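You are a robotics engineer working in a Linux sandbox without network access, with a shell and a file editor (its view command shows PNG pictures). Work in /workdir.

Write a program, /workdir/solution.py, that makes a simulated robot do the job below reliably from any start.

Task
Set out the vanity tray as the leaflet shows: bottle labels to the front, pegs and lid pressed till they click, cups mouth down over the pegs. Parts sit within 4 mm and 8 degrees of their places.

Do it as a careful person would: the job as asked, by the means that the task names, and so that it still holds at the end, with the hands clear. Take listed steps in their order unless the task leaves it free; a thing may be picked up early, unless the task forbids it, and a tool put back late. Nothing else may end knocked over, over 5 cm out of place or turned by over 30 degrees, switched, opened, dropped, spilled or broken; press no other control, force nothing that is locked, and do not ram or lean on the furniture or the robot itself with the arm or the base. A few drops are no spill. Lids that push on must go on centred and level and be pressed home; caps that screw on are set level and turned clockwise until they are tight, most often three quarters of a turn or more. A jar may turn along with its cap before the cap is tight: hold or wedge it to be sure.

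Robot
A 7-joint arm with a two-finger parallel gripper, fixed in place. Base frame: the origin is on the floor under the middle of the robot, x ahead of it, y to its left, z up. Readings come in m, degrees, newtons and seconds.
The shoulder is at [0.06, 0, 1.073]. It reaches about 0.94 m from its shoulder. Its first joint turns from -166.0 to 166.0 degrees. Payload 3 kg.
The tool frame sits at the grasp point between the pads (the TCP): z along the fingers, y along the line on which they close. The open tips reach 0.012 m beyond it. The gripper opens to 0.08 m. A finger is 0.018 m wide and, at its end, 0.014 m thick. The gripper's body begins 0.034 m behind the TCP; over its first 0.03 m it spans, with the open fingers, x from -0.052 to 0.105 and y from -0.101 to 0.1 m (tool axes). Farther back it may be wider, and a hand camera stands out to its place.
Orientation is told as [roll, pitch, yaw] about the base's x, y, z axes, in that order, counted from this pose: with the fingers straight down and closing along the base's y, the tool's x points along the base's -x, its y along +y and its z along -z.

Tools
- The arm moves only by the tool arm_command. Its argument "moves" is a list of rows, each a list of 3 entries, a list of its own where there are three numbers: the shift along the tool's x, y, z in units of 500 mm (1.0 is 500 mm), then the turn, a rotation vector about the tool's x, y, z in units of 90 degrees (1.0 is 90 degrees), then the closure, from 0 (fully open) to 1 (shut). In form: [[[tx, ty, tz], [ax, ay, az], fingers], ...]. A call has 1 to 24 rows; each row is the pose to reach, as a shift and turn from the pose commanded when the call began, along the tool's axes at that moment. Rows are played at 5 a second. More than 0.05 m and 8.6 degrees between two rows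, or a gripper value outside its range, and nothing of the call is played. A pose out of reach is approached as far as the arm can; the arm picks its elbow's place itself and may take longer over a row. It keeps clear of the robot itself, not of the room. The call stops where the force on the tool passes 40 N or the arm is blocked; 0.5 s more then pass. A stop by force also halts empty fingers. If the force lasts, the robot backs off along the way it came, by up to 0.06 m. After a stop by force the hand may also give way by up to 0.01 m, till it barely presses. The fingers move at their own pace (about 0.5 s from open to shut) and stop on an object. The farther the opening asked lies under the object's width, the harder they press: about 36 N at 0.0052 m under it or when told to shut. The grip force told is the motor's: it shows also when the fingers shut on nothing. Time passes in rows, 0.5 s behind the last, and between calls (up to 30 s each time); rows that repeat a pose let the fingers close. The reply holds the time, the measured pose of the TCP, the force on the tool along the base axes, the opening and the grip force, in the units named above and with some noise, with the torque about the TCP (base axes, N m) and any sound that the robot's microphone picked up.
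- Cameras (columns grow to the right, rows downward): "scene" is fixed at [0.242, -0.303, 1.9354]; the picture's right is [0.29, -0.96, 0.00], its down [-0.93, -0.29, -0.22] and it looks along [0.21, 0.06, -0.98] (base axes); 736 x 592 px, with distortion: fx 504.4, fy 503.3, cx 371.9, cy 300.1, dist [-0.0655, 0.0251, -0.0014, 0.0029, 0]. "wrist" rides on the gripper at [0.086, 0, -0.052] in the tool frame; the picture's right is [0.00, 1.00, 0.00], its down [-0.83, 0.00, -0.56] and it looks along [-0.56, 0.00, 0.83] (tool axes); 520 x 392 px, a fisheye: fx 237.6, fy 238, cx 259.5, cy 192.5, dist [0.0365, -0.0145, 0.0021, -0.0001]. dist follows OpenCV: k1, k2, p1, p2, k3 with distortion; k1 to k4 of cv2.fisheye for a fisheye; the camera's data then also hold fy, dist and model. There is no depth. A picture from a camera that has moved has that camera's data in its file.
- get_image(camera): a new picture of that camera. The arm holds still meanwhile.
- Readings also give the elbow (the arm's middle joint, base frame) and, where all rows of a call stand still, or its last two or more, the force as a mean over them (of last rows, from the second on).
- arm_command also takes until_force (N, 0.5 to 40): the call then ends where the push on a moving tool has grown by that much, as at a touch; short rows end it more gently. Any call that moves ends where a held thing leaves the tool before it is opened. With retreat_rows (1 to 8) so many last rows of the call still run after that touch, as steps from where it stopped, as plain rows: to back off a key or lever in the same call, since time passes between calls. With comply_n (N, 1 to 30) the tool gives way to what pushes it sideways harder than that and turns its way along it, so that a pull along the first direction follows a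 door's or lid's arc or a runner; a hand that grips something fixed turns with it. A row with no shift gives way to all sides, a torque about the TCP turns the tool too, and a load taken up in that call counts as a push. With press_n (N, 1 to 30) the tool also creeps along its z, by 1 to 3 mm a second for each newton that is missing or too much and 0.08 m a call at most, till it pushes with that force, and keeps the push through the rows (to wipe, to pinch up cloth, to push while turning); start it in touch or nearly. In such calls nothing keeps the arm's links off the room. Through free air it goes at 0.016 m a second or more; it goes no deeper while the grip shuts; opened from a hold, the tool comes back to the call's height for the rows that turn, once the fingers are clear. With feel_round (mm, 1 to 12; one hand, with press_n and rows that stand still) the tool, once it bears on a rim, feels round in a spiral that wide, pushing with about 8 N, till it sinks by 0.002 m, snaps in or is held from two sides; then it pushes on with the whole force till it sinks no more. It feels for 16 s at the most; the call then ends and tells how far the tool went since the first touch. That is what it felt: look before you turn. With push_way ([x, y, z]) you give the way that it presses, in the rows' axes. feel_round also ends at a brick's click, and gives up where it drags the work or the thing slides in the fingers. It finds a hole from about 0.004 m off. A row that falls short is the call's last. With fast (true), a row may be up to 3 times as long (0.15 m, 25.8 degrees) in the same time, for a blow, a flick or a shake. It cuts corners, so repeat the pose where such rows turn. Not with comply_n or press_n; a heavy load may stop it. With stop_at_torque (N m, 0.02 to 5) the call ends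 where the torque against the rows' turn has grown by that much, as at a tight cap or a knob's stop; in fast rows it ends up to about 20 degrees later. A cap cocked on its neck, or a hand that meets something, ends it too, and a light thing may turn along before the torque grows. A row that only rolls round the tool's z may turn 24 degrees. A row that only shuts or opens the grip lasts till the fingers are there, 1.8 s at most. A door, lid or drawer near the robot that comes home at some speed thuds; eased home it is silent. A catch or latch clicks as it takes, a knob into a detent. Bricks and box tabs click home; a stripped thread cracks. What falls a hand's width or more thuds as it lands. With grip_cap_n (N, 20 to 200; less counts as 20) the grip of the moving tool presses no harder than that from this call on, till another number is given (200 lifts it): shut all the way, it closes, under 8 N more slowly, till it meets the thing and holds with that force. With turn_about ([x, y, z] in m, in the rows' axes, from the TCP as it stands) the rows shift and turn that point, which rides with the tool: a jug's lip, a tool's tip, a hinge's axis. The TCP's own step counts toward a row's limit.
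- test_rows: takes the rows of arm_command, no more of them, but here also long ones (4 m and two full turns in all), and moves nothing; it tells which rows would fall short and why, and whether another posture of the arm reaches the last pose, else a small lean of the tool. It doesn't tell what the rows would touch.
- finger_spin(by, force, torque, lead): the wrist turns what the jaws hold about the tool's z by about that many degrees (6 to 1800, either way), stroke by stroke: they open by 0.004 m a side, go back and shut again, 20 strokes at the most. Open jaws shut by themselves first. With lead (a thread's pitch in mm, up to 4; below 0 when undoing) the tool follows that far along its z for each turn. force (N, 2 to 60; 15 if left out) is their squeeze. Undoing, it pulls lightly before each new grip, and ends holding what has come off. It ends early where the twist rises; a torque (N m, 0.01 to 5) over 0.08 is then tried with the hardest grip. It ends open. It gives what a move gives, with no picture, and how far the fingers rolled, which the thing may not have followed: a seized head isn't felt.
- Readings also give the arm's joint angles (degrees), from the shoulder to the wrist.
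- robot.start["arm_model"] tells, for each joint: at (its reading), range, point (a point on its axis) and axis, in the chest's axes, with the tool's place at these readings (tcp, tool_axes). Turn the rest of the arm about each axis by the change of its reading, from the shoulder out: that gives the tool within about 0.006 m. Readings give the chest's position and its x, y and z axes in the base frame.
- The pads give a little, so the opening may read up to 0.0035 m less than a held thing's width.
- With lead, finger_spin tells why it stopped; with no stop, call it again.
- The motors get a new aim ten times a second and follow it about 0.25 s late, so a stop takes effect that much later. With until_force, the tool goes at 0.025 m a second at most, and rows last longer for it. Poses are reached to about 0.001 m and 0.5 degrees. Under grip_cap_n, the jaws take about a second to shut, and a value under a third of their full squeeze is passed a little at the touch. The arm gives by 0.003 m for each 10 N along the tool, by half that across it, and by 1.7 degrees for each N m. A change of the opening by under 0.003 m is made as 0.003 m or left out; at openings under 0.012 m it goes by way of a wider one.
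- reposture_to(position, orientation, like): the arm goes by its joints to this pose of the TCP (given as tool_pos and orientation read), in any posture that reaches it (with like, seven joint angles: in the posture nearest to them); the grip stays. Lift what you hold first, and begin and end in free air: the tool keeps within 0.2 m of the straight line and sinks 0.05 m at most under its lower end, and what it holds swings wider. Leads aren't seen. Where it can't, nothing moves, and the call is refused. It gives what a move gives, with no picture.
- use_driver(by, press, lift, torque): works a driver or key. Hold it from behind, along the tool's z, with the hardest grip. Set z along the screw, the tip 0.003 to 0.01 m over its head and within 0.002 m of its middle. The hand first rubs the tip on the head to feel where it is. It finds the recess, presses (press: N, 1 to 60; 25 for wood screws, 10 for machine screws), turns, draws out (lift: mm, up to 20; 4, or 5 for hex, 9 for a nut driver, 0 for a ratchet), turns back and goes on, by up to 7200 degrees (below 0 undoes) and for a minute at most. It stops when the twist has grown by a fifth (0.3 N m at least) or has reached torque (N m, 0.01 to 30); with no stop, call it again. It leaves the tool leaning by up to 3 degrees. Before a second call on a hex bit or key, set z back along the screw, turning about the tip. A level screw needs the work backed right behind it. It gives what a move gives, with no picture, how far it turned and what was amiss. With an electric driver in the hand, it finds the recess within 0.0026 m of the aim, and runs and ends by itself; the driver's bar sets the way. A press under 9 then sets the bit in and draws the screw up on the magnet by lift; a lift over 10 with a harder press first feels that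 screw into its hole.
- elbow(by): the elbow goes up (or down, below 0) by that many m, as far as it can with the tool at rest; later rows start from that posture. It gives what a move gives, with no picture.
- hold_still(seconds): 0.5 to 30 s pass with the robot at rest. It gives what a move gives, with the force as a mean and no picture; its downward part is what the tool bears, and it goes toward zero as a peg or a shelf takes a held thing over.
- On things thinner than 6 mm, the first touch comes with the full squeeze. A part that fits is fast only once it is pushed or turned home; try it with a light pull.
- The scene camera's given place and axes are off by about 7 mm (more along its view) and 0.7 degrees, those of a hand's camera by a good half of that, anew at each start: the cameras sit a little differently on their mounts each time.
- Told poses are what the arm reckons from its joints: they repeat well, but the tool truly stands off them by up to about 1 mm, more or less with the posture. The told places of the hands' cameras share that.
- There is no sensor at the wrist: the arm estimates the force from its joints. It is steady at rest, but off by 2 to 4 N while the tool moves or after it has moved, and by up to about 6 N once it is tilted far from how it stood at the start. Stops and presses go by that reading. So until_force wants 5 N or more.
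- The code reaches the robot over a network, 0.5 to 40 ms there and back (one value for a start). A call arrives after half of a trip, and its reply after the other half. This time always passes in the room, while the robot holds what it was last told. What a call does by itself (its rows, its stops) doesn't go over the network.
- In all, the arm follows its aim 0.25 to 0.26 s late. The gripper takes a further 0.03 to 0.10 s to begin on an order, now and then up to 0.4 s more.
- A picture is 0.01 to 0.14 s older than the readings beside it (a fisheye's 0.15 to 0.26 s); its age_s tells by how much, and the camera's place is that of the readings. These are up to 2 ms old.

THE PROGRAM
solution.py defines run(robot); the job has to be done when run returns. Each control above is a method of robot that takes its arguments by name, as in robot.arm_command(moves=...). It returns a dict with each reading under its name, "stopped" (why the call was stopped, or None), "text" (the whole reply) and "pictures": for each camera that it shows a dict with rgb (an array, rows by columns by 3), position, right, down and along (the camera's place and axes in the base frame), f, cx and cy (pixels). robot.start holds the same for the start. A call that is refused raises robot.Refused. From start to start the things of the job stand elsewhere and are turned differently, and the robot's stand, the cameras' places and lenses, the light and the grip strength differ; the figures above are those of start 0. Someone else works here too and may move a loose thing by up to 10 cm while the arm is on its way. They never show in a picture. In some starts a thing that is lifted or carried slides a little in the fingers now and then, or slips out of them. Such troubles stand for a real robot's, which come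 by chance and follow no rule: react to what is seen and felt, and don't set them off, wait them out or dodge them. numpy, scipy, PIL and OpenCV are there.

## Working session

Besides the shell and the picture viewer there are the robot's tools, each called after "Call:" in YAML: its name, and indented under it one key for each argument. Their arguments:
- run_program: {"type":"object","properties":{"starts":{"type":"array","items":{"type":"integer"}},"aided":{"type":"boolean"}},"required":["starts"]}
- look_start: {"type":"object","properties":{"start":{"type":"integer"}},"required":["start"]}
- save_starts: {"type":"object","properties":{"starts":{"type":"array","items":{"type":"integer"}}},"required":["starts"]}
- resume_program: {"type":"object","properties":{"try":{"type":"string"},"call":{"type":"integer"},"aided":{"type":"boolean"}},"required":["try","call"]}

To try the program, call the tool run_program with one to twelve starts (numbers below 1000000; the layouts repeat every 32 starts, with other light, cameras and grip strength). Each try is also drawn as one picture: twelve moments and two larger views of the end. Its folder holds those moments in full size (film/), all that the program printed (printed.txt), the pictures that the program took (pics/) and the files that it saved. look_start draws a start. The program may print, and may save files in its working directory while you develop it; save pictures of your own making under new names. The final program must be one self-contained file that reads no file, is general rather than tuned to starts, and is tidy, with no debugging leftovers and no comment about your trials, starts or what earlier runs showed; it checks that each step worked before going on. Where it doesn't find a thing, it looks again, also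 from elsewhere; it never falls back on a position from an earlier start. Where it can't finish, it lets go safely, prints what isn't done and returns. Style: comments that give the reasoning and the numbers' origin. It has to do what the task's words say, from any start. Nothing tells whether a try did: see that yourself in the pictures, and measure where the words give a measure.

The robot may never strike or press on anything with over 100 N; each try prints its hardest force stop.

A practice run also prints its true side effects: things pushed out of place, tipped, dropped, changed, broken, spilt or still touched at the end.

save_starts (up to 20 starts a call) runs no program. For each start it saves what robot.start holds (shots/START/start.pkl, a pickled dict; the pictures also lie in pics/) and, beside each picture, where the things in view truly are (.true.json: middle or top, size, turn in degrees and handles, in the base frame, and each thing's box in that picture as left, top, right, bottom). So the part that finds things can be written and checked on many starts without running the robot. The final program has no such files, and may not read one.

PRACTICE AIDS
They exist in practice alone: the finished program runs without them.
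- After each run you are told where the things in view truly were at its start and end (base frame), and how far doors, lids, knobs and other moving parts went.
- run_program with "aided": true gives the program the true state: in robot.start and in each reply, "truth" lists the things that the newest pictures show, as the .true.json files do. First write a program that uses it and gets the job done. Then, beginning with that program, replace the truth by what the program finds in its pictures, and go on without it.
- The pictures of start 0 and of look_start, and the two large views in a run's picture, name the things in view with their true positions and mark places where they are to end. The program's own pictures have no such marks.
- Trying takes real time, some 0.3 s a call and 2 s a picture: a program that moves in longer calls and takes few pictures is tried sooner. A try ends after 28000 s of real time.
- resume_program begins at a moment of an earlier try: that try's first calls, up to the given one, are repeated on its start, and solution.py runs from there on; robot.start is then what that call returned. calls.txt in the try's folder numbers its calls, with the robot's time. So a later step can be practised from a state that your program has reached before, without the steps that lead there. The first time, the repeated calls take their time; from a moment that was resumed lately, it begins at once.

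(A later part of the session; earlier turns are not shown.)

```bash
cd /workdir && sed -n 270,520p src/g_job.py; cat src/z_run.py; cat dev/hook.py; cat dev/build.sh; cat dev/only.py
```

```text
    # Setting down ----------------------------------------------------------------------------

    def aim(self, place):
        """The tool's pose that has the part at the place."""
        return place.pose @ inverse(self.load.pose)

    def clear_of(self, tool, room):
        """The tool raised till the part that it holds is so far over all that is under it."""
        headroom = self.world.terrain().headroom(transform(tool, self.load.skin()), 2)
        return shifted(tool, (room - headroom) * UP)

    def feel_foot(self, place):
        """Finds by touch how far the part has slid, by setting it on the rim beside its place."""
        arm, load = self.arm, self.load
        on_rim = shifted(self.aim(place), place.depth * UP)
        # Off to the side of a pad, the push can't turn it between the pads.
        sides = np.sign([-load.pose[1, 3]]) if load.grip.hold.x else (1, -1)
        tools = np.array([shifted(on_rim, side * off * MM * unit(on_rim[:3, 1] * [1, 1, 0]))
                          for off in (7, 4) for side in sides])
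        margins = self.world.terrain().margin(carried(tools, gripper_skin(arm.width)))
        beside = tools[np.minimum(margins, 4).argmax()]
        self.move([shifted(beside, (arm.tool[2, 3] - beside[2, 3]) * UP)])
        sunk = self.lower([shifted(beside, -0.012 * UP)]) - 0.012
        note("  felt", round(1000 * sunk, 1), _n())
        self.move([shifted(arm.tool, 0.008 * UP)])
        if abs(sunk) > 2.5 * MM:
            load.pose = inverse(arm.tool) @ shifted(arm.tool @ load.pose, -sunk * UP)

    def gauge(self, place, views, feel):
        """Finds how the part sits in the fingers now, and how a bottle's label faces in them."""
        load, others = self.load, self.world.obstacles()
        kind, before = load.thing.kind, load.pose
        support, held = load.fit(views, others, (3, 2, 2))
        rival, slid = load.fit_slid(views, others)
        note(f"  gauge {support:.2f}", 1000 * (held - before)[:3, 3], f"slid {rival:.2f}", 1000 * (slid - before)[:3, 3], _n())
        if rival < 0.35:
            self.check_load(look=True)
        # Rims behind the part can pass for its own edges, so it takes a touch to prove a slide.
        sinks = np.linalg.norm(slid[:3, 3] - held[:3, 3]) > 3 * MM and rival > support + 0.15
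        if place.snug(kind) and (feel or sinks):
            self.feel_foot(place)
            support, held = load.fit(views, others, (3, 2, 2))
        if support < 0.45:
            rival, turned = load.fit_slid(views, others, turns=(0, -5, 5, -10, 10))
            note(f"  poor {support:.2f} turned {rival:.2f}", 1000 * (turned - load.pose)[:3, 3], round(gap(turned, load.pose)[1] / DEG))
            held = turned if rival > support + 0.25 else held
        load.pose = held
        if kind is BOTTLE:
            misfit = sum(label_misfit(load.thing, view.tool @ held, view, fine=True) for view in views)
            load.pose = held @ upright(0, 0, 0, ROUND_ABOUT[least(misfit)])
            note("  label", round(wrap(ROUND_ABOUT[least(misfit)]) / DEG))

    def line_up(self, place, feel):
        """Looks at the part and its place from two heights over it, and corrects for both."""
        arm, world, load, views = self.arm, self.world, self.load, []
        for room in (0.04, 0.02):
            self.move([self.clear_of(self.aim(place), room)], stride=0.02)
            views.append(arm.look())
        if load.thing.kind is not SIGN:
            self.gauge(place, views, feel)
        elif place.host:    # edge on, it hardly shows against the tray
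            self.feel_foot(place)
        if place.host:
            for view in views:
                view.own.append((load.thing.kind.shape, view.tool @ load.pose))
            world.realign(place.host, views)
        if world.terrain().headroom(transform(self.aim(place), gripper_skin(load.grip.opening)), 0) < -2 * MM:
            raise Trouble("held as it is now, it leaves the hand no room")

    def insert(self, place, offset):
        """Lowers the part at its place, off by so much; tells how high it stuck, or 0 if it is in."""
        arm, load = self.arm, self.load

        def miss():
            return place.pose[:3, 3] + offset - (arm.tool @ load.pose)[:3, 3]

        start = shifted(self.aim(place), offset + (place.depth + 4 * MM) * UP)
        self.move([shifted(start, max(arm.tool[2, 3] - start[2, 3], 0) * UP)], stride=0.012)
        if self.lower([start]) < 2 * MM:
            for _ in range(2):      # the joints stick, so a move ends up to a millimetre off
                if np.linalg.norm(miss()[:2]) > 0.4 * MM:
                    self.move([shifted(arm.tool, miss() + (place.depth + 3 * MM) * UP)])
        before = miss()
        arm.clicked = False
        # If the floor does not come, the part has been pushed up in the fingers. But a cup is held
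        # too lightly for the floor to be felt.
        if self.lower([shifted(arm.tool, miss() - 3 * MM * UP)]) < 0.6 * MM and not load.thing.kind.dent:
            self.lower([shifted(arm.tool, -0.01 * UP)])
        note("  lowered", 1000 * before[:2], 1000 * miss(), "of", place.depth * 1000, arm.state["ft_force"], _n())
        height = -miss()[2]
        if not (load.thing.clicks and place.host and place.host.name == load.thing.seat[0]):
            return height if height > (3 * MM if place.snug(load.thing.kind) else 0.022) else 0
        if not arm.clicked:
            # The arm gives by some millimetres for each 10 N, so it is sent well past the seat.
            arm.follow([shifted(arm.tool, -0.024 * UP)], stride=1.1 * MM, until_force=25)
            note("  pressed", arm.clicked, 1000 * miss(), arm.state["ft_force"])
        return 0 if arm.clicked else np.inf

    def prop(self):
        """Leans the sign on the back wall of its slot; tells its pose there.

        Upright on its thin foot it tips at the least jolt, by the 10 degrees that the slot allows."""
        arm, load = self.arm, self.load
        rim = pose((0, 0, load.thing.depth * MM))
        leaning = arm.tool @ load.pose @ rim @ stepped([0, 1.8 * MM, 0, -2 * DEG, 0, 0]) @ inverse(rim)
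        tool = leaning @ inverse(load.pose)
        self.move([shifted(arm.tool, 2 * MM * UP), shifted(tool, 2 * MM * UP)], stride=2 * MM)
        self.lower([shifted(tool, -2 * MM * UP)])
        return leaning

    def release(self, T):
        """Lets go of the part, which is now at T, and lifts the hand off it."""
        load, arm = self.load, self.arm
        self.world.put(load.thing, T)
        self.load = self.world.carried = None
        arm.set_opening(load.grip.opening)
        self.move([self.over(load.thing, arm.tool)], stride=0.012)

    def set_down(self, place):
        thing, arm = self.load.thing, self.arm
        self.travel(self.clear_of(self.aim(place), 0.04))
        arm.raise_elbow()
        # The pockets leave about 1 mm of play. If the part lands on a rim twice, try all round.
        offsets = np.vstack([np.zeros((2, 3)), circle(1.4, 0, sides=6)[[0, 3, 1, 4, 2, 5]], circle(2.6, 0, sides=8)]) * MM
        height = 0
        for count, offset in enumerate(offsets @ place.pose[:3, :3].T if place.snug(thing.kind) else offsets[:1]):
            # If it was not the rim that stopped it, it has moved in the fingers.
            if count in (0, 1, 8) or abs(height - place.depth) > 3 * MM:
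                self.line_up(place, feel=count > 0)
            height = self.insert(place, offset)
            if not height:
                break
            over_rim = self.aim(place)[2, 3] + place.depth + 4 * MM
            self.move([shifted(arm.tool, max(over_rim - arm.tool[2, 3], 6 * MM) * UP)], stride=0.012)
        else:
            raise Trouble(f"the {thing.name} does not go in")
        self.release(self.prop() if thing.kind is SIGN else place.pose)
        thing.host, thing.label = place.host, 1e3 * np.abs(wrap(ROUND_ABOUT))
        self.confirm(thing, place)

    def confirm(self, thing, place):
        """Looks whether the part has stayed as it was set; if it seems not, from other sides too."""
        world, views = self.world, [self.arm.look()]
        for yaw in (90, -90, None):
            T, rating = world.refine(thing, thing.pose, views, 1.5 * MM)
            askew, rival = world.best(thing, caught(thing.kind, place), views, 1.5 * MM)
            note(f"  after {rating:.2f} rival {rival:.2f}", 1000 * (T[:3, 3] - place.pose[:3, 3]), round(gap(T, place.pose)[1] / DEG, 1))
            if rating > max(rival + 0.06, FOUND) or yaw is None:
                break
            views.append(self.fly(place.pose[:3, 3] + 0.25 * UP, yaw, -22))
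        world.put(thing, T if rating >= rival else askew)
        thing.seated = max(rating, rival) > GONE and world.in_seat(thing)
        if max(rating, rival) <= GONE:
            self.astray.append(thing)

    def recover(self):
        """After trouble: sets down what is still in the fingers, and lifts the hand clear."""
        arm = self.arm
        if self.load:
            load = self.load
            # Back where it was; on the counter, so turned that the hand is as it was when it took it.
            back = upright(*load.origin.pose[:3, 3], yaw_of(load.taken_at @ load.pose))
            try:
                self.set_down(load.origin if load.origin.host else Place(back))
            except Trouble as trouble:
                print(f"While putting the {load.thing.name} back: {trouble}.")
        if self.load:
            self.lower([shifted(arm.tool, (self.world.counter - (arm.tool @ self.load.pose)[2, 3]) * UP)])
            self.astray.append(self.load.thing)
            self.release(arm.tool @ self.load.pose)
        arm.set_opening(min(max(arm.opening, arm.width + 8 * MM), FULL_OPENING))
        arm.follow([shifted(arm.tool, max(self.world.counter + 0.22 - arm.tool[2, 3], 0) * UP)], stride=0.02)

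    # The whole -------------------------------------------------------------------------------

    def round_up(self):
        """Finds the things that have gone astray, holders first, since their contents go with them.
        Tells which of them were not found."""
        astray, self.astray, lost = self.astray, [], []
        for thing in self.world.things.values():
            if thing in astray or any(other.host is thing and not other.seated for other in astray):
                before = thing.pose
                if not self.seek(thing):
                    lost.append(thing)
                if before is not None and gap(before, thing.pose)[0] < 4 * MM:
                    self.cleared.append(thing)
                thing.seated = bool(thing.seat) and thing not in lost and self.world.in_seat(thing)
        return lost

    def see_to(self, thing):
        """Gets one part into its seat."""
        troubles = 0
        for _ in range(16):
            move = NO_MOVE
            try:
                if thing.pose is None:
                    self.astray.append(thing)
                if thing in self.round_up():
                    print(f"The {thing.name} is nowhere to be seen.")
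                    note("TROUBLE lost", thing.name)
                    return
                if thing.seated:
                    return
                move = next_move(self.arm.chain, self.world, thing)
                if move.grip is None:
                    print(f"There is no way to take the {thing.name} and set it in.")
                    note("TROUBLE no way", thing.name)
                    return
                note(move.thing.name, "seat" if move.place.host else "ASIDE", "cost %.1f" % move.cost, "w", move.grip.hold.width, (tool_angles(move.grip.tool)[:2] / DEG).round(), "call", _n())
                if self.approach(move):
                    self.take(move)
                    self.set_down(move.place)
            except Trouble as trouble:
                print(f"{thing.name}: {trouble}.")
                note("TROUBLE", trouble, _n())
                self.recover()
                if move.grip:
                    move.thing.failed += (move.grip,)
                troubles += 1
                if troubles == 5:
                    return

    def inspect(self):
        """Looks the tray over; what does not show in its seat any more is sought."""
        world = self.world
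        for x in (-0.13, 0.13):
            view = self.fly(transform(world.tray.pose, (x, -0.03, 0.27)), 0, -5)
            self.astray += world.missing([thing for thing in world.standing() if thing.seated], view)
        self.round_up()

    def work(self):
        """Goes through the leaflet, and once more for whatever is left; tells what is not done."""
        self.survey()
        things = self.world.things
        parts = [thing for thing in things.values() if thing.seat]
        for _ in range(2):
            for part in parts:
                needed = things[part.covers or part.seat[0]]
                if not part.seated and (needed.seated or needed is self.world.tray):
                    part.failed = ()
                    self.see_to(part)
            self.inspect()
            if all(part.seated for part in parts):
                break
        print("Not done:", [part.name for part in parts if not part.seated])


def run(robot):
    Job(robot).work()


# ---- development logging (never in the final file)
import pickle as _pickle, traceback as _tb, base64 as _b64
_LOG = {"pics": [], "calls": [], "states": {}}
_STATE = None
_ONLY = []
#STATE
_TN={'caddy':'amenity caddy','dispenser':'hand wash dispenser','yellow carton':'shower cap carton','pink carton':'cotton bud carton','teal kit':'teal dental kit','orange kit':'orange dental kit','soap':'lavender soap','shampoo':'shampoo miniature','shower gel':'shower gel miniature','body lotion':'body lotion miniature','left cup':'rinse cup','right cup':'rinse cup','dish':'china soap dish','conditioner':'conditioner miniature','jar':'cotton pad jar','comb':'comb carton','sign':'welcome sign','left peg':'cup peg','right peg':'cup peg','lid':'wooden jar lid'}
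_BASE = _STATE["call"] if _STATE else 0
def _n(): return _BASE + len(_LOG["calls"])
class _Spy:
    def __init__(s, r): s.r = r; s.start = _STATE["start"] if _STATE else r.start; s.Refused = r.Refused
    def __getattr__(s, n):
        def call(**kw):
            if len(_LOG["calls"]) > 1300 or sum(x.startswith("TROUBLE") for x in _NOTES) > 7: raise SystemError("dev guard")
            out = getattr(s.r, n)(**kw)
            j = _JOB[0]
            if n == "get_image":
                _LOG["pics"].append(dict(width=j.arm.width, tool=j.arm.tool, truth=out.get("truth"), call=_n() + 1, camera=kw["camera"],
                    poses={k: t.pose for k, t in j.world.things.items()}, holding=j.load and j.load.thing.name, held=j.load and j.load.pose))
            _LOG["calls"].append((n, kw, {k: v for k, v in out.items() if k not in ("pictures", "truth")}))
            if out.get("heard"): note("   HEARD", out["heard"], "call", _n())
            if out.get("stopped") and "as much as was asked" not in out["stopped"] and "bears again" not in out["stopped"]: note("   STOPPED", out["stopped"][:70], "call", _n())
            return out
        return call
_JOB = []
_init = Job.__init__
def _init2(self, robot):
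    _JOB.append(self); _init(self, robot)
    if _STATE:
        self.arm.state, self.arm.opening, self.arm.mount = _STATE["arm"]
        self.world.counter = _STATE["counter"]; self.world.extent = Delaunay(_STATE["extent"])
        for k, (p, host, seated, label) in _STATE["things"].items():
            t = self.world.things[k]; t.pose, t.host, t.seated, t.label = p, host and self.world.things[host], seated, label
        self.survey = lambda: None
Job.__init__ = _init2
_see = Job.see_to
def _see2(self, thing):
    if not thing.seated:
        w, a = self.world, self.arm
        st = {k: v for k, v in a.robot.start.items() if k not in ("pictures", "truth")}
        st["pictures"] = {"wrist": {k: v for k, v in a.robot.start["pictures"]["wrist"].items() if k != "rgb"}}
        _LOG["states"].setdefault(thing.name, dict(call=_n(), start=st, arm=({k: v for k, v in a.state.items() if k not in ("pictures", "truth")}, a.opening, a.mount),
            counter=w.counter, extent=w.extent.points, things={k: (t.pose, t.host and t.host.name, t.seated, t.label) for k, t in w.things.items()}))
    if _ONLY and thing.name not in _ONLY: return
    _see(self, thing)
Job.see_to = _see2
_run = run
def run(robot):
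    np.set_printoptions(precision=1, suppress=True, linewidth=200)
    try:
        _run(_Spy(robot))
    except Exception:
        print(_tb.format_exc()); raise
    finally:
        j = _JOB[0]
        _LOG.update(base=_BASE, mount=j.arm.mount, tray=j.world.tray.pose, counter=j.world.counter, start={k: v for k, v in j.arm.robot.start.items() if k != "pictures"},
                    end={k: (t.pose, t.seated) for k, t in j.world.things.items()})
        _pickle.dump(_LOG, open("log.pkl", "wb"))

_NOTES = []
def note(*w):
    _NOTES.append(" ".join(str(x) for x in w)); open("notes.txt", "w").write("\n".join(_NOTES) + "\n")
#!/bin/bash
cd /workdir; cat src/[a-z]_*.py > solution.py
if [ "$1" != final ]; then cat dev/hook.py >> solution.py; fi
python3 -c "import ast;ast.parse(open('solution.py').read())"
import sys
s=open('/workdir/solution.py').read()
open('/workdir/solution.py','w').write(s.replace('_ONLY = []','_ONLY = %r'%sys.argv[1:]))
```

```bash
cd /workdir && cat dev/common.py dev/carry.py; ls runs; ls tmp | head -80; cat dev/probe.sh; cat dev/calls.py; cat dev/slides.py; cat dev/stats.py
```

```text
import sys,glob,pickle,json,os,time
sys.path.insert(0,'/workdir/dev')
for f in sorted(glob.glob('/workdir/src/[a-y]_*.py')):
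    exec(compile(open(f).read(),f,'exec'),globals())
from mont import *
_n=lambda:0
_nudged=nudged
def nudged(T,step,frame=None): return _nudged(T,np.asarray(step))
np.set_printoptions(precision=4,suppress=True,linewidth=170)
def overlay(view,items,s=4,box=None,gain=1.3,size=None,others=()):
    pts=[view.visible_edges(sh,T,others)[1] for sh,T in items]
    allp=np.vstack(pts)
    if box is None:
        if len(allp)==0: return np.zeros((10,10,3),np.uint8)
        lo,hi=allp.min(0)-8,allp.max(0)+8; c=(lo+hi)/2; w,h=hi-lo
        if size: s=size/max(w,h); w=h=max(w,h)
    else: c=np.array(box[:2]); w,h=box[2:]
    im=crop(np.clip(view.rgb*gain,0,255).astype(np.uint8),c[0],c[1],w,h,s)
    cols=[(255,0,0),(0,255,0),(0,80,255),(255,0,255),(255,255,0),(0,255,255)]
    for k,p in enumerate(pts):
        for u in (p-(c-[w/2,h/2]))*s: cv2.circle(im,(int(u[0]*16),int(u[1]*16)),16 if s>1.6 else 8,cols[k%6],-1,cv2.LINE_AA,4)
    return im
def ortho(view,T,xr,yr,z,s):
    X,Y=np.meshgrid(np.arange(xr[0],xr[1],1/s),np.arange(yr[1],yr[0],-1/s))
    px,ok=view.project(transform(T,np.stack([X,Y,0*X+z],-1)*MM))
    return view.sample(px,view.rgb,cv2.INTER_CUBIC)*ok[...,None]
def fit_shape(builder,par,T,views,reaches=(5,4,3,2,2),fixed=(),psig=(4,4,0,0,0,5),others=()):
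    keys=[k for k in par if k not in fixed]; par=dict(par)
    sig=np.concatenate([np.array(psig)*np.array([MM]*3+[DEG]*3),np.full(len(keys),3.0)])+1e-9
    for reach in reaches:
        sh=builder(**par); M=[]
        for v in views:
            eye=transform(inverse(T),v.eye); P,tn,ho=sh.edges(eye); k=~sh.hides(eye,P,-0.4*MM); k[k]=v.clear(transform(T,P[k]),others)
            _,px,nr,ho=v.visible_edges(sh,T,others); o,s=v.steps(px,nr,ho,reach); M.append((v,eye,k,nr,(px*nr).sum(1)+o,s))
        def res(z):
            d=z*sig; s2=builder(**{**par,**{k:par[k]+d[6+i] for i,k in enumerate(keys)}}); T2=nudged(T,d[:6],pose(T[:3,3]))
            return np.concatenate([(v.project(transform(T2,s2.edges(eye)[0][k]))[0]*nr).sum(1)-f for v,eye,k,nr,f,s in M])
        z=np.zeros(len(sig)); r=res(z); J=[]
        for e in np.eye(len(z)):
            try: J.append((res(2e-3*e)-r)/2e-3)
            except Exception: J.append((res(-2e-3*e)-r)/-2e-3)
        J=np.stack(J,1); w0=np.concatenate([m[5] for m in M])
        for k in np.geomspace(reach*.6,0.5,6):
            w=w0/(1+((r+J@z)/k)**2)**2; H=J.T@(J*w[:,None])+np.eye(len(z)); z=-np.linalg.solve(H,J.T@(w*r))
        d=z*sig; T=nudged(T,d[:6],pose(T[:3,3]))
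        for i,k in enumerate(keys): par[k]+=d[6+i]
    sd=np.sqrt(np.diag(np.linalg.inv(H)))*sig
    print('  pos',T[:3,3],round(yaw_of(T)/DEG,1),' '.join(f'{k}={par[k]:.1f}({sd[6+i]:.1f})' for i,k in enumerate(keys)),'support %.2f'%((w0*(abs(r+J@z)<.8)).mean()))
    return par,T
def load_run(d,first=0,last=None):
    L=pickle.load(open(d+'/log.pkl','rb')); views=[]
    fs=sorted(glob.glob(d+'/pics/*_wrist.png'),key=lambda f:int(os.path.basename(f).split('_')[0]))
    metas=[m for m in L['pics'] if m['camera']=='wrist']; fs=fs[len(fs)-len(metas):]
    for f,m in list(zip(fs,metas))[first:last]:
        p=json.load(open(f[:-4]+'.json')); p['rgb']=cv2.imread(f)[:,:,::-1].copy()
        if 'tool' in m: v=View(p,m['tool'],L['mount'],m['width'])
        else:
            told=pose(p['position'],Rotation.from_matrix(np.transpose([p['right'],p['down'],p['along']])).as_matrix())
            v=View(p,told@inverse(L['mount']),L['mount']@L['mount_error'],m['width'])
        v.meta=m; v.file=f; views.append(v)
    return L,views
def truth_of(L):
    out=[]
    for tr in [L['start'].get('truth')]+[m['truth'] for m in L['pics']]:
        if not tr: continue
        if isinstance(tr,dict):
            lists=[tr['things']] if 'things' in tr else [x['things'] if isinstance(x,dict) else x for x in tr.values()]
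        else: lists=[tr]
        for l in lists:
            for t in l:
                if 'centre' in t and not any(o['name']==t['name'] and np.linalg.norm(np.subtract(o['centre'],t['centre']))<0.005 for o in out): out.append(t)
    return out
SURVEYS={int(d.split('start')[1]):d for d in sorted(glob.glob('/workdir/runs/00[78]_start*'))}
TN={'caddy':'amenity caddy','dispenser':'hand wash dispenser','yellow carton':'shower cap carton','pink carton':'cotton bud carton','teal kit':'teal dental kit','orange kit':'orange dental kit','soap':'lavender soap','shampoo':'shampoo miniature','shower gel':'shower gel miniature','body lotion':'body lotion miniature','left cup':'rinse cup','right cup':'rinse cup','dish':'china soap dish','conditioner':'conditioner miniature','jar':'cotton pad jar','comb':'comb carton','sign':'welcome sign','left peg':'cup peg','right peg':'cup peg','lid':'wooden jar lid'}
def truth_err(th,tr):
    c=transform(th.pose,(th.kind.shape.corners().min(0)+th.kind.shape.corners().max(0))/2)
    ts=[t for t in tr if t['name']==TN.get(th.name)]
    if not ts: return None
    t=min(ts,key=lambda t:np.linalg.norm(c-t['centre']))
    per=360 if th.kind is BOTTLE else th.kind.period
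    return (c-t['centre'])*1000, (wrap(yaw_of(th.pose)/DEG-t['yaw'],per) if per else 0)
def judge(view,sh,T,size=380,others=(),gain=1.3):
    P,px,nr,ho=view.visible_edges(sh,T,others); o,s=view.steps(px,nr,ho,2)
    if not len(px): return np.zeros((size,size,3),np.uint8)
    lo,hi=px.min(0)-8,px.max(0)+8; c=(lo+hi)/2; w=max(hi-lo); k=size/w
    g=view.rgb*gain if gain else 255*(view.rgb/255)**0.55
    im=crop(np.clip(g,0,255).astype(np.uint8),c[0],c[1],w,w,k)
    for u,oo,ss in zip((px-(c-w/2))*k,o,s): cv2.circle(im,(int(u[0]*16),int(u[1]*16)),20,(0,255,0) if ss>0.5 and abs(oo)<0.8 else (255,255,0) if ss>0.5 else (255,0,0),-1,cv2.LINE_AA,4)
    return im
def fit_groups(builder,par,groups,reaches=(4,3,2,2),fixed=()):
    """groups: [ [(view, T_world)], psig, others(list per view) ]; each group's poses move together in the part's own frame"""
    keys=[k for k in par if k not in fixed]; par=dict(par); G=len(groups)
    sig=np.concatenate([np.array(g[1])*np.array([MM]*3+[DEG]*3) for g in groups]+[np.full(len(keys),2.0)])+1e-9
    D=[np.eye(4) for g in groups]
    for reach in reaches:
        sh=builder(**par); M=[]
        for gi,g in enumerate(groups):
            for v,T0,others in g[0]:
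                T=T0@D[gi]; eye=transform(inverse(T),v.eye); P,tn,ho=sh.edges(eye); k=~sh.hides(eye,P,-0.4*MM); k[k]=v.clear(transform(T,P[k]),others)
                _,px,nr,ho=v.visible_edges(sh,T,others); o,s=v.steps(px,nr,ho,reach); M.append((gi,T,v,eye,k,nr,(px*nr).sum(1)+o,s))
        def res(z):
            d=z*sig; s2=builder(**{**par,**{k:par[k]+d[6*G+i] for i,k in enumerate(keys)}})
            return np.concatenate([(v.project(transform(T@pose(d[6*gi:6*gi+3],rotation(d[6*gi+3:6*gi+6])),s2.edges(eye)[0][k]))[0]*nr).sum(1)-f for gi,T,v,eye,k,nr,f,s in M])
        z=np.zeros(len(sig)); r=res(z); J=[]
        for e in np.eye(len(z)):
            try: J.append((res(2e-3*e)-r)/2e-3)
            except Exception: J.append((res(-2e-3*e)-r)/-2e-3)
        J=np.stack(J,1); w0=np.concatenate([m[-1] for m in M])
        for k in np.geomspace(reach*.6,0.5,6):
            w=w0/(1+((r+J@z)/k)**2)**2; H=J.T@(J*w[:,None])+np.eye(len(z)); z=-np.linalg.solve(H,J.T@(w*r))
        d=z*sig
        for gi in range(G): D[gi]=D[gi]@pose(d[6*gi:6*gi+3],rotation(d[6*gi+3:6*gi+6]))
        for i,k in enumerate(keys): par[k]+=d[6*G+i]
    sd=np.sqrt(np.diag(np.linalg.inv(H)))*sig
    print('  ',' '.join(f'{k}={par[k]:.1f}({sd[6*G+i]:.1f})' for i,k in enumerate(keys)),'support %.2f'%((w0*(abs(r+J@z)<.8)).mean()), [ (x[:3,3]*1000).round(1).tolist() for x in D])
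    return par,D
def groups_of(V,n,W):
    """hover view; closed+gauge views (same pose in the hand); later views of it seated"""
    idx=[i for i,v in enumerate(V) if v.meta['holding']==n]
    oth=lambda v:[(W[k].kind.shape,p) for k,p in v.meta['poses'].items() if k!=n and p is not None]
    hv=V[idx[0]-1]; held=V[idx[0]+1].meta['held']; yaw=3 if W[n].kind.period else 0
    G=[([(hv,V[idx[0]].meta['poses'][n],oth(hv))],(2,2,.2,0,0,yaw)),([(V[i],V[i].tool@held,oth(V[i])) for i in idx[:2]],(2,2,.3,.2,.2,yaw))]
    T=V[min(idx[-1]+2,len(V)-1)].meta['poses'][n]
    later=[v for v in V[idx[-1]+1:] if np.linalg.norm(v.eye-T[:3,3])<0.24 and len(v.visible_edges(W[n].kind.shape,T,oth(v))[0])>30]
    later=later[:1]+later[1::max(1,len(later)//6)]
    return G+[([(v,T,oth(v)) for v in later],(2,2,.5,0.2,0.2,yaw))]
# offline replay of carries: list of dicts with the views, recalibrated
class A: pass
def recal(d):
    L,V=load_run(d); j=Job.__new__(Job); j.arm=A(); j.arm.mount=L['mount'].copy(); j.world=World(); j.world.tray.pose=L['tray']
    j.calibrate(V[:6],5*MM); j.arm.mount[:3,3]=place_by_pads(V[:6])+globals().get('DM',0); j.calibrate(V[:6],0)
    for v in V: v.camera=v.tool@j.arm.mount
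    j.world.true_tray=true_tray(L,j.world)
    return L,V,j.world
def true_tray(L,W):
    a,b=[],[]
    for th in W.things.values():
        if th.seat and th.seat[0]=='tray' and th.kind is not SIGN:
            p=np.array([th.seat[1],th.seat[2],0])*MM; q=transform(W.tray.pose,p)
            ts=[t for m in L['pics'][-60:] for t in m['truth'] or [] if t['name']==TN[th.name] and np.linalg.norm(q[:2]-t['centre'][:2])<0.004 and t['foot_top_z'][0]<0.752]
            if ts and th.kind is not DISPENSER: a.append(p[:2]); b.append(np.array(ts[-1]['centre'][:2]))
    if len(a)<3: return W.tray.pose
    a,b=np.array(a),np.array(b); za=(a-a.mean(0))@[1,1j]; zb=(b-b.mean(0))@[1,1j]; yaw=np.angle((zb*za.conj()).sum())
    return upright(*(b.mean(0)-rotation(yaw*UP)[:2,:2]@a.mean(0)),0.74,yaw)
def carries(V):
    out=[]
    for i,v in enumerate(V[:-3]):
        n=v.meta['holding']
        if n and V[i-1].meta['holding']!=n and V[i+1].meta['holding']==n==V[i+2].meta['holding']:
            k=i
            while k<len(V)-1 and V[k].meta['holding']==n: k+=1
            out.append(dict(name=n,hover=V[i-2:i] if np.linalg.norm(V[i-2].tool[:2,3]-V[i-1].tool[:2,3])<0.006 else V[i-1:i],closed=v,gauge=V[i+1:i+3],after=V[k],all=V[i+1:k]))
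    return out
def set_world(W,v,carried=None):
    for k,p in v.meta['poses'].items(): W.things[k].pose=None if p is None else (shifted(p,(W.counter-v.meta['poses']['tray'][2,3])*UP))
    W.carried=carried and W.things[carried]
def terr(th,T,v,W=None,at=None):
    c=th.kind.shape.corners(); m=(c.min(0)+c.max(0))/2; mid=transform(T,m)
    if th.name=='tray': return (transform(T,at)-transform(W.true_tray,at))*1000
    ts=[t for t in v.meta['truth'] if t['name']==TN.get(th.name)]
    if not ts: return np.full(3,np.nan)
    t=min(ts,key=lambda t:np.linalg.norm(mid-t['centre']))
    if at is not None: return (transform(T,at)-(np.array(t['centre'])+rotation((yaw_of(T)+wrap(t['yaw']*DEG-yaw_of(T),np.pi)*0.0)*UP)@(np.array(at)-m)))*1000
    return (mid-t['centre'])*1000
def axes_of(v): return rotation(tool_angles(v.tool)[0]*UP)@np.diag([-1.,1,1])
002_start1
004_start0
005_start0
006_start0
007_start0
007_start7
008_start1
008_start10
008_start11
008_start2
008_start3
008_start4
008_start5
008_start6
008_start8
008_start9
009_start0
010_start0
011_start0
012_start0
013_start0
013_start1
014_start0
015_start1
016_start0
017_start0
018_start32
019_start32
020_start32
021_start1
021_start32
021_start4
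021_start5
022_start33
022_start36
022_start6
022_start8
a.png
a.py
b.png
cal0.pkl
d1.pkl
d2.pkl
e.py
m0.png
m1.png
m2.png
m3.png
o.png
o1
o2
p_cup.py
p_cup2.py
p_sign.py
q.py
src_old
t13a.txt
t13b.txt
world0.pkl
world1.pkl
world10.pkl
world11.pkl
world2.pkl
world3.pkl
world4.pkl
world5.pkl
world6.pkl
world7.pkl
world8.pkl
world9.pkl
#!/bin/bash
cd /workdir; cat src/[a-g]_*.py $1 dev/hook.py > solution.py
import sys,pickle,numpy as np
L=pickle.load(open(sys.argv[1]+'/log.pkl','rb')); a,b=int(sys.argv[2]),int(sys.argv[3])
np.set_printoptions(precision=1,suppress=True)
for i,(n,kw,o) in enumerate(L['calls'],1+L.get('base',0)):
    if a<=i<=b:
        if n=='get_image': print(i,'picture'); continue
        print(i,n[:7],len(kw.get('moves',[])),{k:v for k,v in kw.items() if k not in('moves','push_way')},np.array(kw['moves'][-1][0])*500 if 'moves' in kw else '',o['tool_pos'],o['orientation'],o['ft_force'],o['width'],o['gripper_force'],(o['stopped'] or '')[:60],o.get('heard',''))
# per carry: how the true centre moved in the tool frame since the picture after closing (mm), true tilt, and my belief's error
exec(open('/workdir/dev/common.py').read())
np.set_printoptions(precision=0,suppress=True)
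W=make_things(); lim=float(os.environ.get('LIM',2))
for d in sys.argv[1:]:
    L=pickle.load(open(d+'/log.pkl','rb')); P=L['pics']; first=None
    for i,m in enumerate(P):
        n=m['holding']
        if not n: first=None; continue
        c=W[n].kind.shape.corners(); mid=(c.min(0)+c.max(0))/2
        ts=[t for t in m['truth'] or [] if t['name']==TN[n]]
        if not ts: continue
        bel=transform(m['tool']@m['held'],mid); t=min(ts,key=lambda t:np.linalg.norm(bel-t['centre']))
        loc=transform(inverse(m['tool']),np.array(t['centre']))
        yw=t['yaw']-yaw_of(m['tool']@pose(axes=FINGERS_DOWN))/DEG
        if first is None: first=loc; y0=yw; last=loc; continue
        if np.linalg.norm(loc-last)*1000>lim or t['tilt']>2: print(d[5:],n,m['call'],'moved',(loc-first)*1000,'tilt',t['tilt'],'dyaw %.0f'%wrap(yw-y0,360),'hand tilt %.0f'%(tool_angles(m['tool'])[1]/DEG))
        last=loc
# ratings by part over runs
import sys,re,collections
D=collections.defaultdict(lambda:collections.defaultdict(list))
for d in sys.argv[1:]:
    cur=None
    for l in open(d+'/notes.txt'):
        m=re.match(r'(\w[\w ]*?) (seat|ASIDE) cost',l)
        if m: cur=m[1]+('' if m[2]=='seat' else '*'); first=True; continue
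        m=re.match(r'  (hover|alike|host|after|gauge) ([\d.]+)',l)
        if m and cur: D[cur][m[1]].append(float(m[2]))
        m=re.match(r'  lowered .*\[ *\S+ +\S+ +(\S+) *\] of ([\d.]+)',l)
        if m and cur and float(m[2]): D[cur]['tries'].append(first); first=False
for k,v in D.items():
    if k.endswith('*'): continue
    print(k.ljust(14),' '.join('%s %d-%d'%(a,100*min(b),100*max(b)) if a!='tries' else 'tries %d/%d'%(len(b),sum(b)) for a,b in v.items()))
```

View /workdir/start0/pics/000_scene.png

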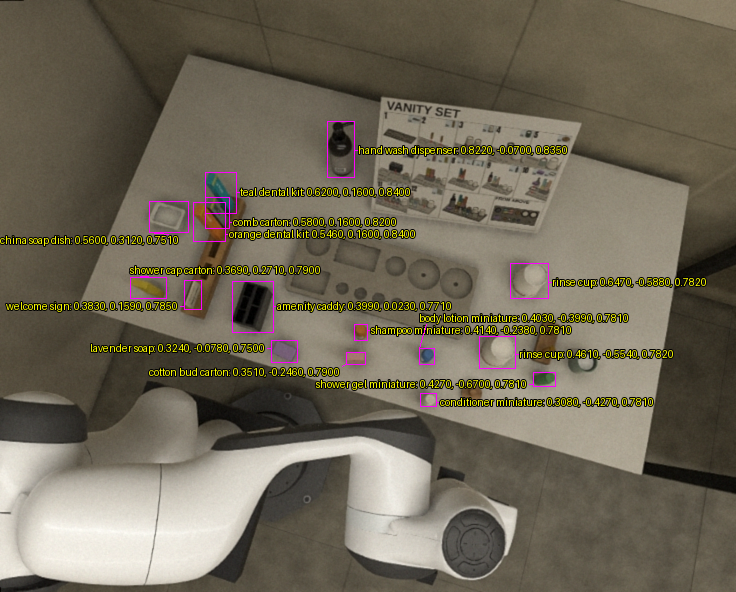

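```bash
cd /workdir && cut -c1-150 runs/022_start33/notes.txt | head -170
```

```text
calibrated 0.984 [-0.7 -0.9 -0.5]
calibrated 0.984 [ 0.  0. -0.]
left peg seat cost 0.3 w 16 [150.   8.] call 31
  hover 0.59 [ 1.2 -0.9 -0.4] -0.0
  closed w15.1 f26.8 s0.31 [-0.1 -0.4  0. ]
  gauge 0.39 [-0.3 -0.1 -0. ] slid 0.56 [-3.6 -0.3  0.4] 45
  felt -1.6 48
  poor 0.39 turned 0.79 [-2.4 -0.3 -0.9] 0
  host 0.91 tray [-0.2  0.7  0.6]
  lowered [0.2 0.5] [-0.2  0.7 -5. ] of 6.0 [-1.8, 1.0, 1.4] 55
  pressed False [-0.5 -1.  -4.4] [-1.3, -2.2, 0.2]
  gauge 0.54 [ 0.2  0.8 -0.8] slid 0.69 [ 2.9  0.9 -1.5] 61
  felt -1.4 64
  host 0.83 tray [0.5 0.2 0.1]
  lowered [ 0.4 -0.1] [ 0.3 -0.  -5.1] of 6.0 [-1.6, -0.2, 1.0] 70
  pressed False [-0.4 -0.7 -5. ] [-0.3, -1.3, 3.6]
  gauge 0.60 [ 0.7  0.3 -0.3] slid 0.62 [ 0.9  0.3 -0.2] 76
  felt -0.9 79
  host 0.90 tray [-0.2 -0.4 -0.2]
  lowered [-0.1  0.6] [-0.   0.7 -5.4] of 6.0 [-2.3, 0.3, -0.2] 86
  pressed False [-1.1 -0.1 -5.3] [-1.3, 0.9, 2.1]
  gauge 0.65 [ 0.5  0.1 -0.2] slid 0.65 [ 0.7  0.1 -0.1] 92
  felt -0.5 95
  host 0.67 tray [-0.4  0.6 -0.2]
  lowered [0.  0.1] [-0.1  0.2 -5.6] of 6.0 [-2.9, -0.4, 0.4] 100
  pressed False [-0.4 -0.3 -5.6] [-1.9, 0.8, 1.1]
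  gauge 0.69 [ 0.7  0.1 -0.3] slid 0.72 [ 0.8  0.1 -0.1] 106
  felt -0.1 109
  host 0.91 tray [ 0.5 -0.4  0. ]
  lowered [-0.1 -0.4] [-0.3 -0.3 -5.8] of 6.0 [-2.4, 1.8, 0.7] 114
  pressed False [-0.7 -0.3 -5.7] [-2.1, -1.3, 3.2]
  gauge 0.73 [ 0.3 -0.  -0. ] slid 0.81 [ 3.   0.1 -0.8] 120
  felt -0.3 123
  host 0.81 tray [-0.3  0.5 -0.1]
  lowered [ 0.1 -0.5] [-0.3 -0.2 -5.8] of 6.0 [-2.8, 0.0, 0.5] 130
  pressed False [-0.2 -0.7 -5.6] [-0.2, 0.4, 0.9]
  gauge 0.71 [ 0.2 -0.  -0.2] slid 0.82 [ 2.9  0.1 -0.9] 136
  felt -0.4 139
  host 0.89 tray [ 0.6 -0.8 -0. ]
  lowered [ 0.  -0.2] [-0.3 -0.2 -5.8] of 6.0 [-2.2, -0.4, -0.2] 144
  pressed False [-0.8 -0.4 -5.7] [-3.4, 0.3, 2.2]
  gauge 0.74 [ 0.1 -0.  -0.2] slid 0.79 [ 3.  0. -1.] 150
  felt -0.2 153
  host 0.91 tray [-0.1  0.2  0.2]
  lowered [ 0.1 -0.3] [-0.  -0.3 -5.5] of 6.0 [-1.1, -0.5, 1.3] 160
  pressed False [-0.2 -0.4 -5.5] [-1.1, -0.4, 2.0]
  gauge 0.76 [ 0.1 -0.  -0.3] slid 0.80 [ 3.1 -0.  -1. ] 166
  felt -0.4 169
  host 0.88 tray [-0.  -0.   0.2]
  lowered [-0.  -0.3] [-0.1 -0.4 -5.5] of 6.0 [0.2, -0.6, 2.5] 175
  pressed False [-1.2 -0.5 -5.3] [-1.3, 1.2, 3.8]
  gauge 0.77 [ 0.1 -0.1 -0.3] slid 0.86 [ 3. -0. -1.] 181
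  felt -0.8 184
  host 0.91 tray [ 0.   0.1 -0.1]
  lowered [-0.4  0.1] [-0.4  0.3 -5.7] of 6.0 [-0.8, 0.2, 1.0] 191
  pressed False [-1.2  0.4 -5.2] [-3.8, 0.6, 2.2]
  gauge 0.71 [-0.1 -0.  -0.2] slid 0.79 [ 2.8  0.1 -1.1] 197
  felt -0.7 200
  host 0.80 tray [0.3 0.4 0.2]
  lowered [-0.4 -0. ] [ 0.1 -0.  -5.3] of 6.0 [0.5, 0.0, 0.8] 206
  pressed False [-0.4 -0.1 -4.9] [-0.8, -1.8, 2.8]
  gauge 0.74 [-0.1 -0.  -0.3] slid 0.82 [ 3.1  0.1 -1.2] 212
  felt -0.9 215
  host 0.88 tray [-0.3 -0.5 -0.2]
  lowered [-0.  -0.1] [ 0.3 -0.3 -5.4] of 6.0 [-0.3, -0.9, 1.7] 220
  pressed False [-0.3 -0.6 -5.4] [-2.4, -1.4, 4.3]
  gauge 0.74 [ 0.2  0.  -0.2] slid 0.77 [ 0.2 -0.   0.1] 226
  felt -0.7 229
  host 0.89 tray [ 0.   0.2 -0.1]
  lowered [0.3 0.5] [-0.5 -0.1 -5.5] of 6.0 [-0.8, -1.4, 1.1] 236
  pressed False [-0.9 -0.2 -5.2] [-1.1, -1.6, 1.6]
  gauge 0.61 [ 0.3 -0.  -0.3] slid 0.81 [ 3.4  0.1 -1.2] 242
  felt -0.7 245
  host 0.81 tray [-0.2 -0.1 -0.3]
  lowered [ 0.2 -0. ] [-0.   0.2 -6. ] of 6.0 [-2.7, -0.1, 0.5] 251
  pressed False [-0.7  0.1 -5.8] [-2.0, 0.2, 0.9]
  gauge 0.68 [ 0.1  0.  -0.3] slid 0.77 [ 3.2  0.1 -1.2] 257
  felt -0.2 260
  host 0.88 tray [0.3 0.1 0.3]
  lowered [0.1 0.1] [-0.5  0.4 -5.6] of 6.0 [-1.7, 0.2, 1.9] 266
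  pressed False [-0.9  0.3 -5.4] [-2.1, -3.5, 1.8]
  gauge 0.67 [-0.  -0.1 -0.3] slid 0.82 [ 3.2  0.1 -1.2] 272
  felt -0.8 275
  host 0.80 tray [-0.2  0.1  0.2]
  lowered [-0.1  0.1] [-0.3  0.4 -5.3] of 6.0 [-2.4, -1.0, 1.5] 281
  pressed False [-0.8  0.4 -5.2] [-2.6, -0.9, 3.6]
TROUBLE the left peg does not go in 283
  gauge 0.76 [-0.2 -0.1 -0.3] slid 0.80 [-0.5 -0.1  0.1] 288
  host 0.50 peg block [ 0.4 -0.8  0.5]
  lowered [-0.1  0.1] [-0.5 -0.3 -6.3] of 30.0 [-0.7, 1.1, 1.7] 292
  gauge 0.75 [ 0.3 -0.1 -0. ] slid 0.73 [ 0.3 -0.1  0.2] 297
  felt -12.3 299
  poor 0.13 turned 0.90 [ 6.4  0.2 11.1] 3
  host 0.40 peg block [1.2 0.  0.2]
  lowered [-0.7 -0.7] [ 0.2  0.  -0.9] of 30.0 [-1.4, -1.9, 2.0] 306
  after 0.59 rival 0.00 [-0.2 -0.7  0. ] 0.3
left peg seat cost 0.3 w 16 [165.   8.] call 311
  hover 0.58 [-2.6  0.  -0.3] 0.0
  closed w15.1 f27.1 s0.97 [-0.6 -0.3 -1. ]
  gauge 0.93 [-1.6  0.1  0.3] slid 0.92 [-1.9  0.1  0.4] 325
  host 0.91 tray [-0.2 -0.1 -0.3]
  lowered [0.  0.3] [-0.1  0.2 -5.6] of 6.0 [2.2, -1.0, -1.7] 329
  pressed False [-1.4 -0.1 -5.1] [-2.1, -0.1, 1.9]
  gauge 0.67 [ 0.1  0.8 -0.6] slid 0.73 [ 0.1  0.8 -0.7] 335
  felt -0.9 338
  host 0.90 tray [0.5 0.1 0.2]
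  lowered [0.1 0.1] [-0.1 -0.  -5.5] of 6.0 [-1.2, -0.1, 0.0] 343
  pressed False [-0.9 -0.5 -5.5] [-2.7, -2.7, 3.0]
  gauge 0.74 [ 0.3  0.2 -0.2] slid 0.76 [ 0.3  0.2 -0.2] 349
  felt -0.6 352
  host 0.88 tray [-0.  -0.2 -0.4]
  lowered [-0.4  0.4] [-0.2  0.6 -6. ] of 6.0 [-1.5, 0.1, 2.7] 359
  pressed False [-1.  -0.2 -5.9] [-1.8, 0.2, 3.8]
  gauge 0.73 [-0. -0. -0.] slid 0.75 [-0.1 -0.   0. ] 365
  felt -0.1 368
  host 0.92 tray [-0.2  0.1  0.2]
  lowered [ 0.1 -0.1] [ 0.  -0.3 -4.1] of 6.0 [0.0, 1.0, 0.9] 374
   HEARD snap call 375
  pressed True [-0.3 -0.6 -0.2] [-2.8, -1.3, 3.3]
  after 0.40 rival 0.00 [ 0.3  0.6 -0.1] 0.7
right peg seat cost 0.0 w 16 [30. -0.] call 378
  hover 0.37 [-2.4 -1.  -0.2] 0.0
  closed w15.1 f27.3 s0.64 [-0.7  0.  -0.7]
  gauge 0.78 [-0.4 -0.2  0. ] slid 0.86 [-2.2 -0.3  0.5] 393
  host 0.85 tray [ 0.9 -0.3 -0.5]
  lowered [-0.  -0.3] [-0.2  0.2 -5.4] of 6.0 [-0.4, -2.2, 1.5] 398
   HEARD snap call 399
  pressed True [-1.8 -0.  -0.6] [3.2, 0.1, 2.8]
  after 0.62 rival 0.00 [ 1.  -0.1  0.1] 1.0
left cup seat cost 0.0 w 59 [45. -0.] call 402
  hover 0.41 [ 0.2 -0.5  0.2] 0.0
TROUBLE the hand met something on its way down 411
left cup seat cost 0.0 w 59 [60. -0.] call 413
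   review left cup 0.03 at 0.22 415
   relocate left cup 0.65 [ 27.3 -45.8  -0.5]
left cup seat cost 0.0 w 59 [ 0. -0.] call 421
  hover 0.59 [-0.1  0.  -0.2] 0.0
   STOPPED stopped in row 2: the held thing left the tool; the commanded pose is  call 430
  closed w55.2 f1.5 s0.85 [-0.8 -0.  -1.1]
  gauge 0.91 [ 0.   0.  -0.2] slid 0.91 [ 0.   0.  -0.3] 440
  host 0.85 tray [-0.3 -1.1 -0.1]
  lowered [-0.   0.1] [-0.7  0.1  1.2] of 10.0 [0.7, -0.9, 2.3] 444
  after 0.57 rival 0.46 [ 0.3 -0.4  0.4] 0.0
right cup seat cost 0.0 w 59 [ 0. -0.] call 447
  hover 0.71 [ 0.  -1.   0.1] 0.0
   STOPPED stopped in row 2: the held thing left the tool; the commanded pose is  call 454
  closed w55.4 f1.2 s0.85 [-1.1 -0.1 -0.7]
  gauge 0.94 [-0.  -0.1 -0.1] slid 0.94 [-0.  -0.1 -0.1] 463
  host 0.87 tray [ 0.8  0.4 -0.1]
  lowered [0.  0.3] [-0.5  0.2  2.1] of 10.0 [1.0, 1.1, 2.8] 468
  after 0.60 rival 0.40 [0.5 0.3 0.3] 0.0
jar seat cost 0.3 w 48 [0. 8.] call 471
  hover 0.49 [ 0.8 -0.9 -0. ] 0.0
  closed w47.5 f27.2 s0.78 [-0.4  0.1 -0.5]
  gauge 0.78 [0.  0.3 0.1] slid 0.84 [-0.1  0.3  0.5] 485
  host 0.83 tray [-0.8  0.4 -0.2]
  lowered [-0.3  0.9] [-0.2  0.3 -0.9] of 10.0 [0.2, 0.5, 0.7] 491
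  after 0.58 rival 0.14 [0.6 0.1 0.6] 0.0
lid seat cost 0.0 w 16 [ 0. -0.] call 494
  hover 0.60 [-0.1 -0.7 -0.3] 0.0
  closed w14.9 f27.0 s0.35 [0.6 0.  0.4]
  gauge 0.37 [-0.2  0.1  0.2] slid 0.39 [-1.5 -0.   1.9] 509
  poor 0.37 turned 0.44 [-2.8 -0.1  0.8] 5
  host 0.81 tray [ 0.2 -0.2  0.1]
  host 0.44 jar [-0.1  0.5  0. ]
  lowered [ 0.3 -0.2] [-1.2 -0.2 -2.9] of 6.0 [-3.6, 0.5, 1.0] 516
  pressed False [-2.  -1.2 -2. ] [-1.5, -0.3, 2.1]
  gauge 0.25 [0.1 0.4 0.3] slid 0.41 [-2.4 -0.   2.6] 522
  felt -1.9 528
  poor 0.25 turned 0.49 [-3.7 -0.2  1.5] 6
```

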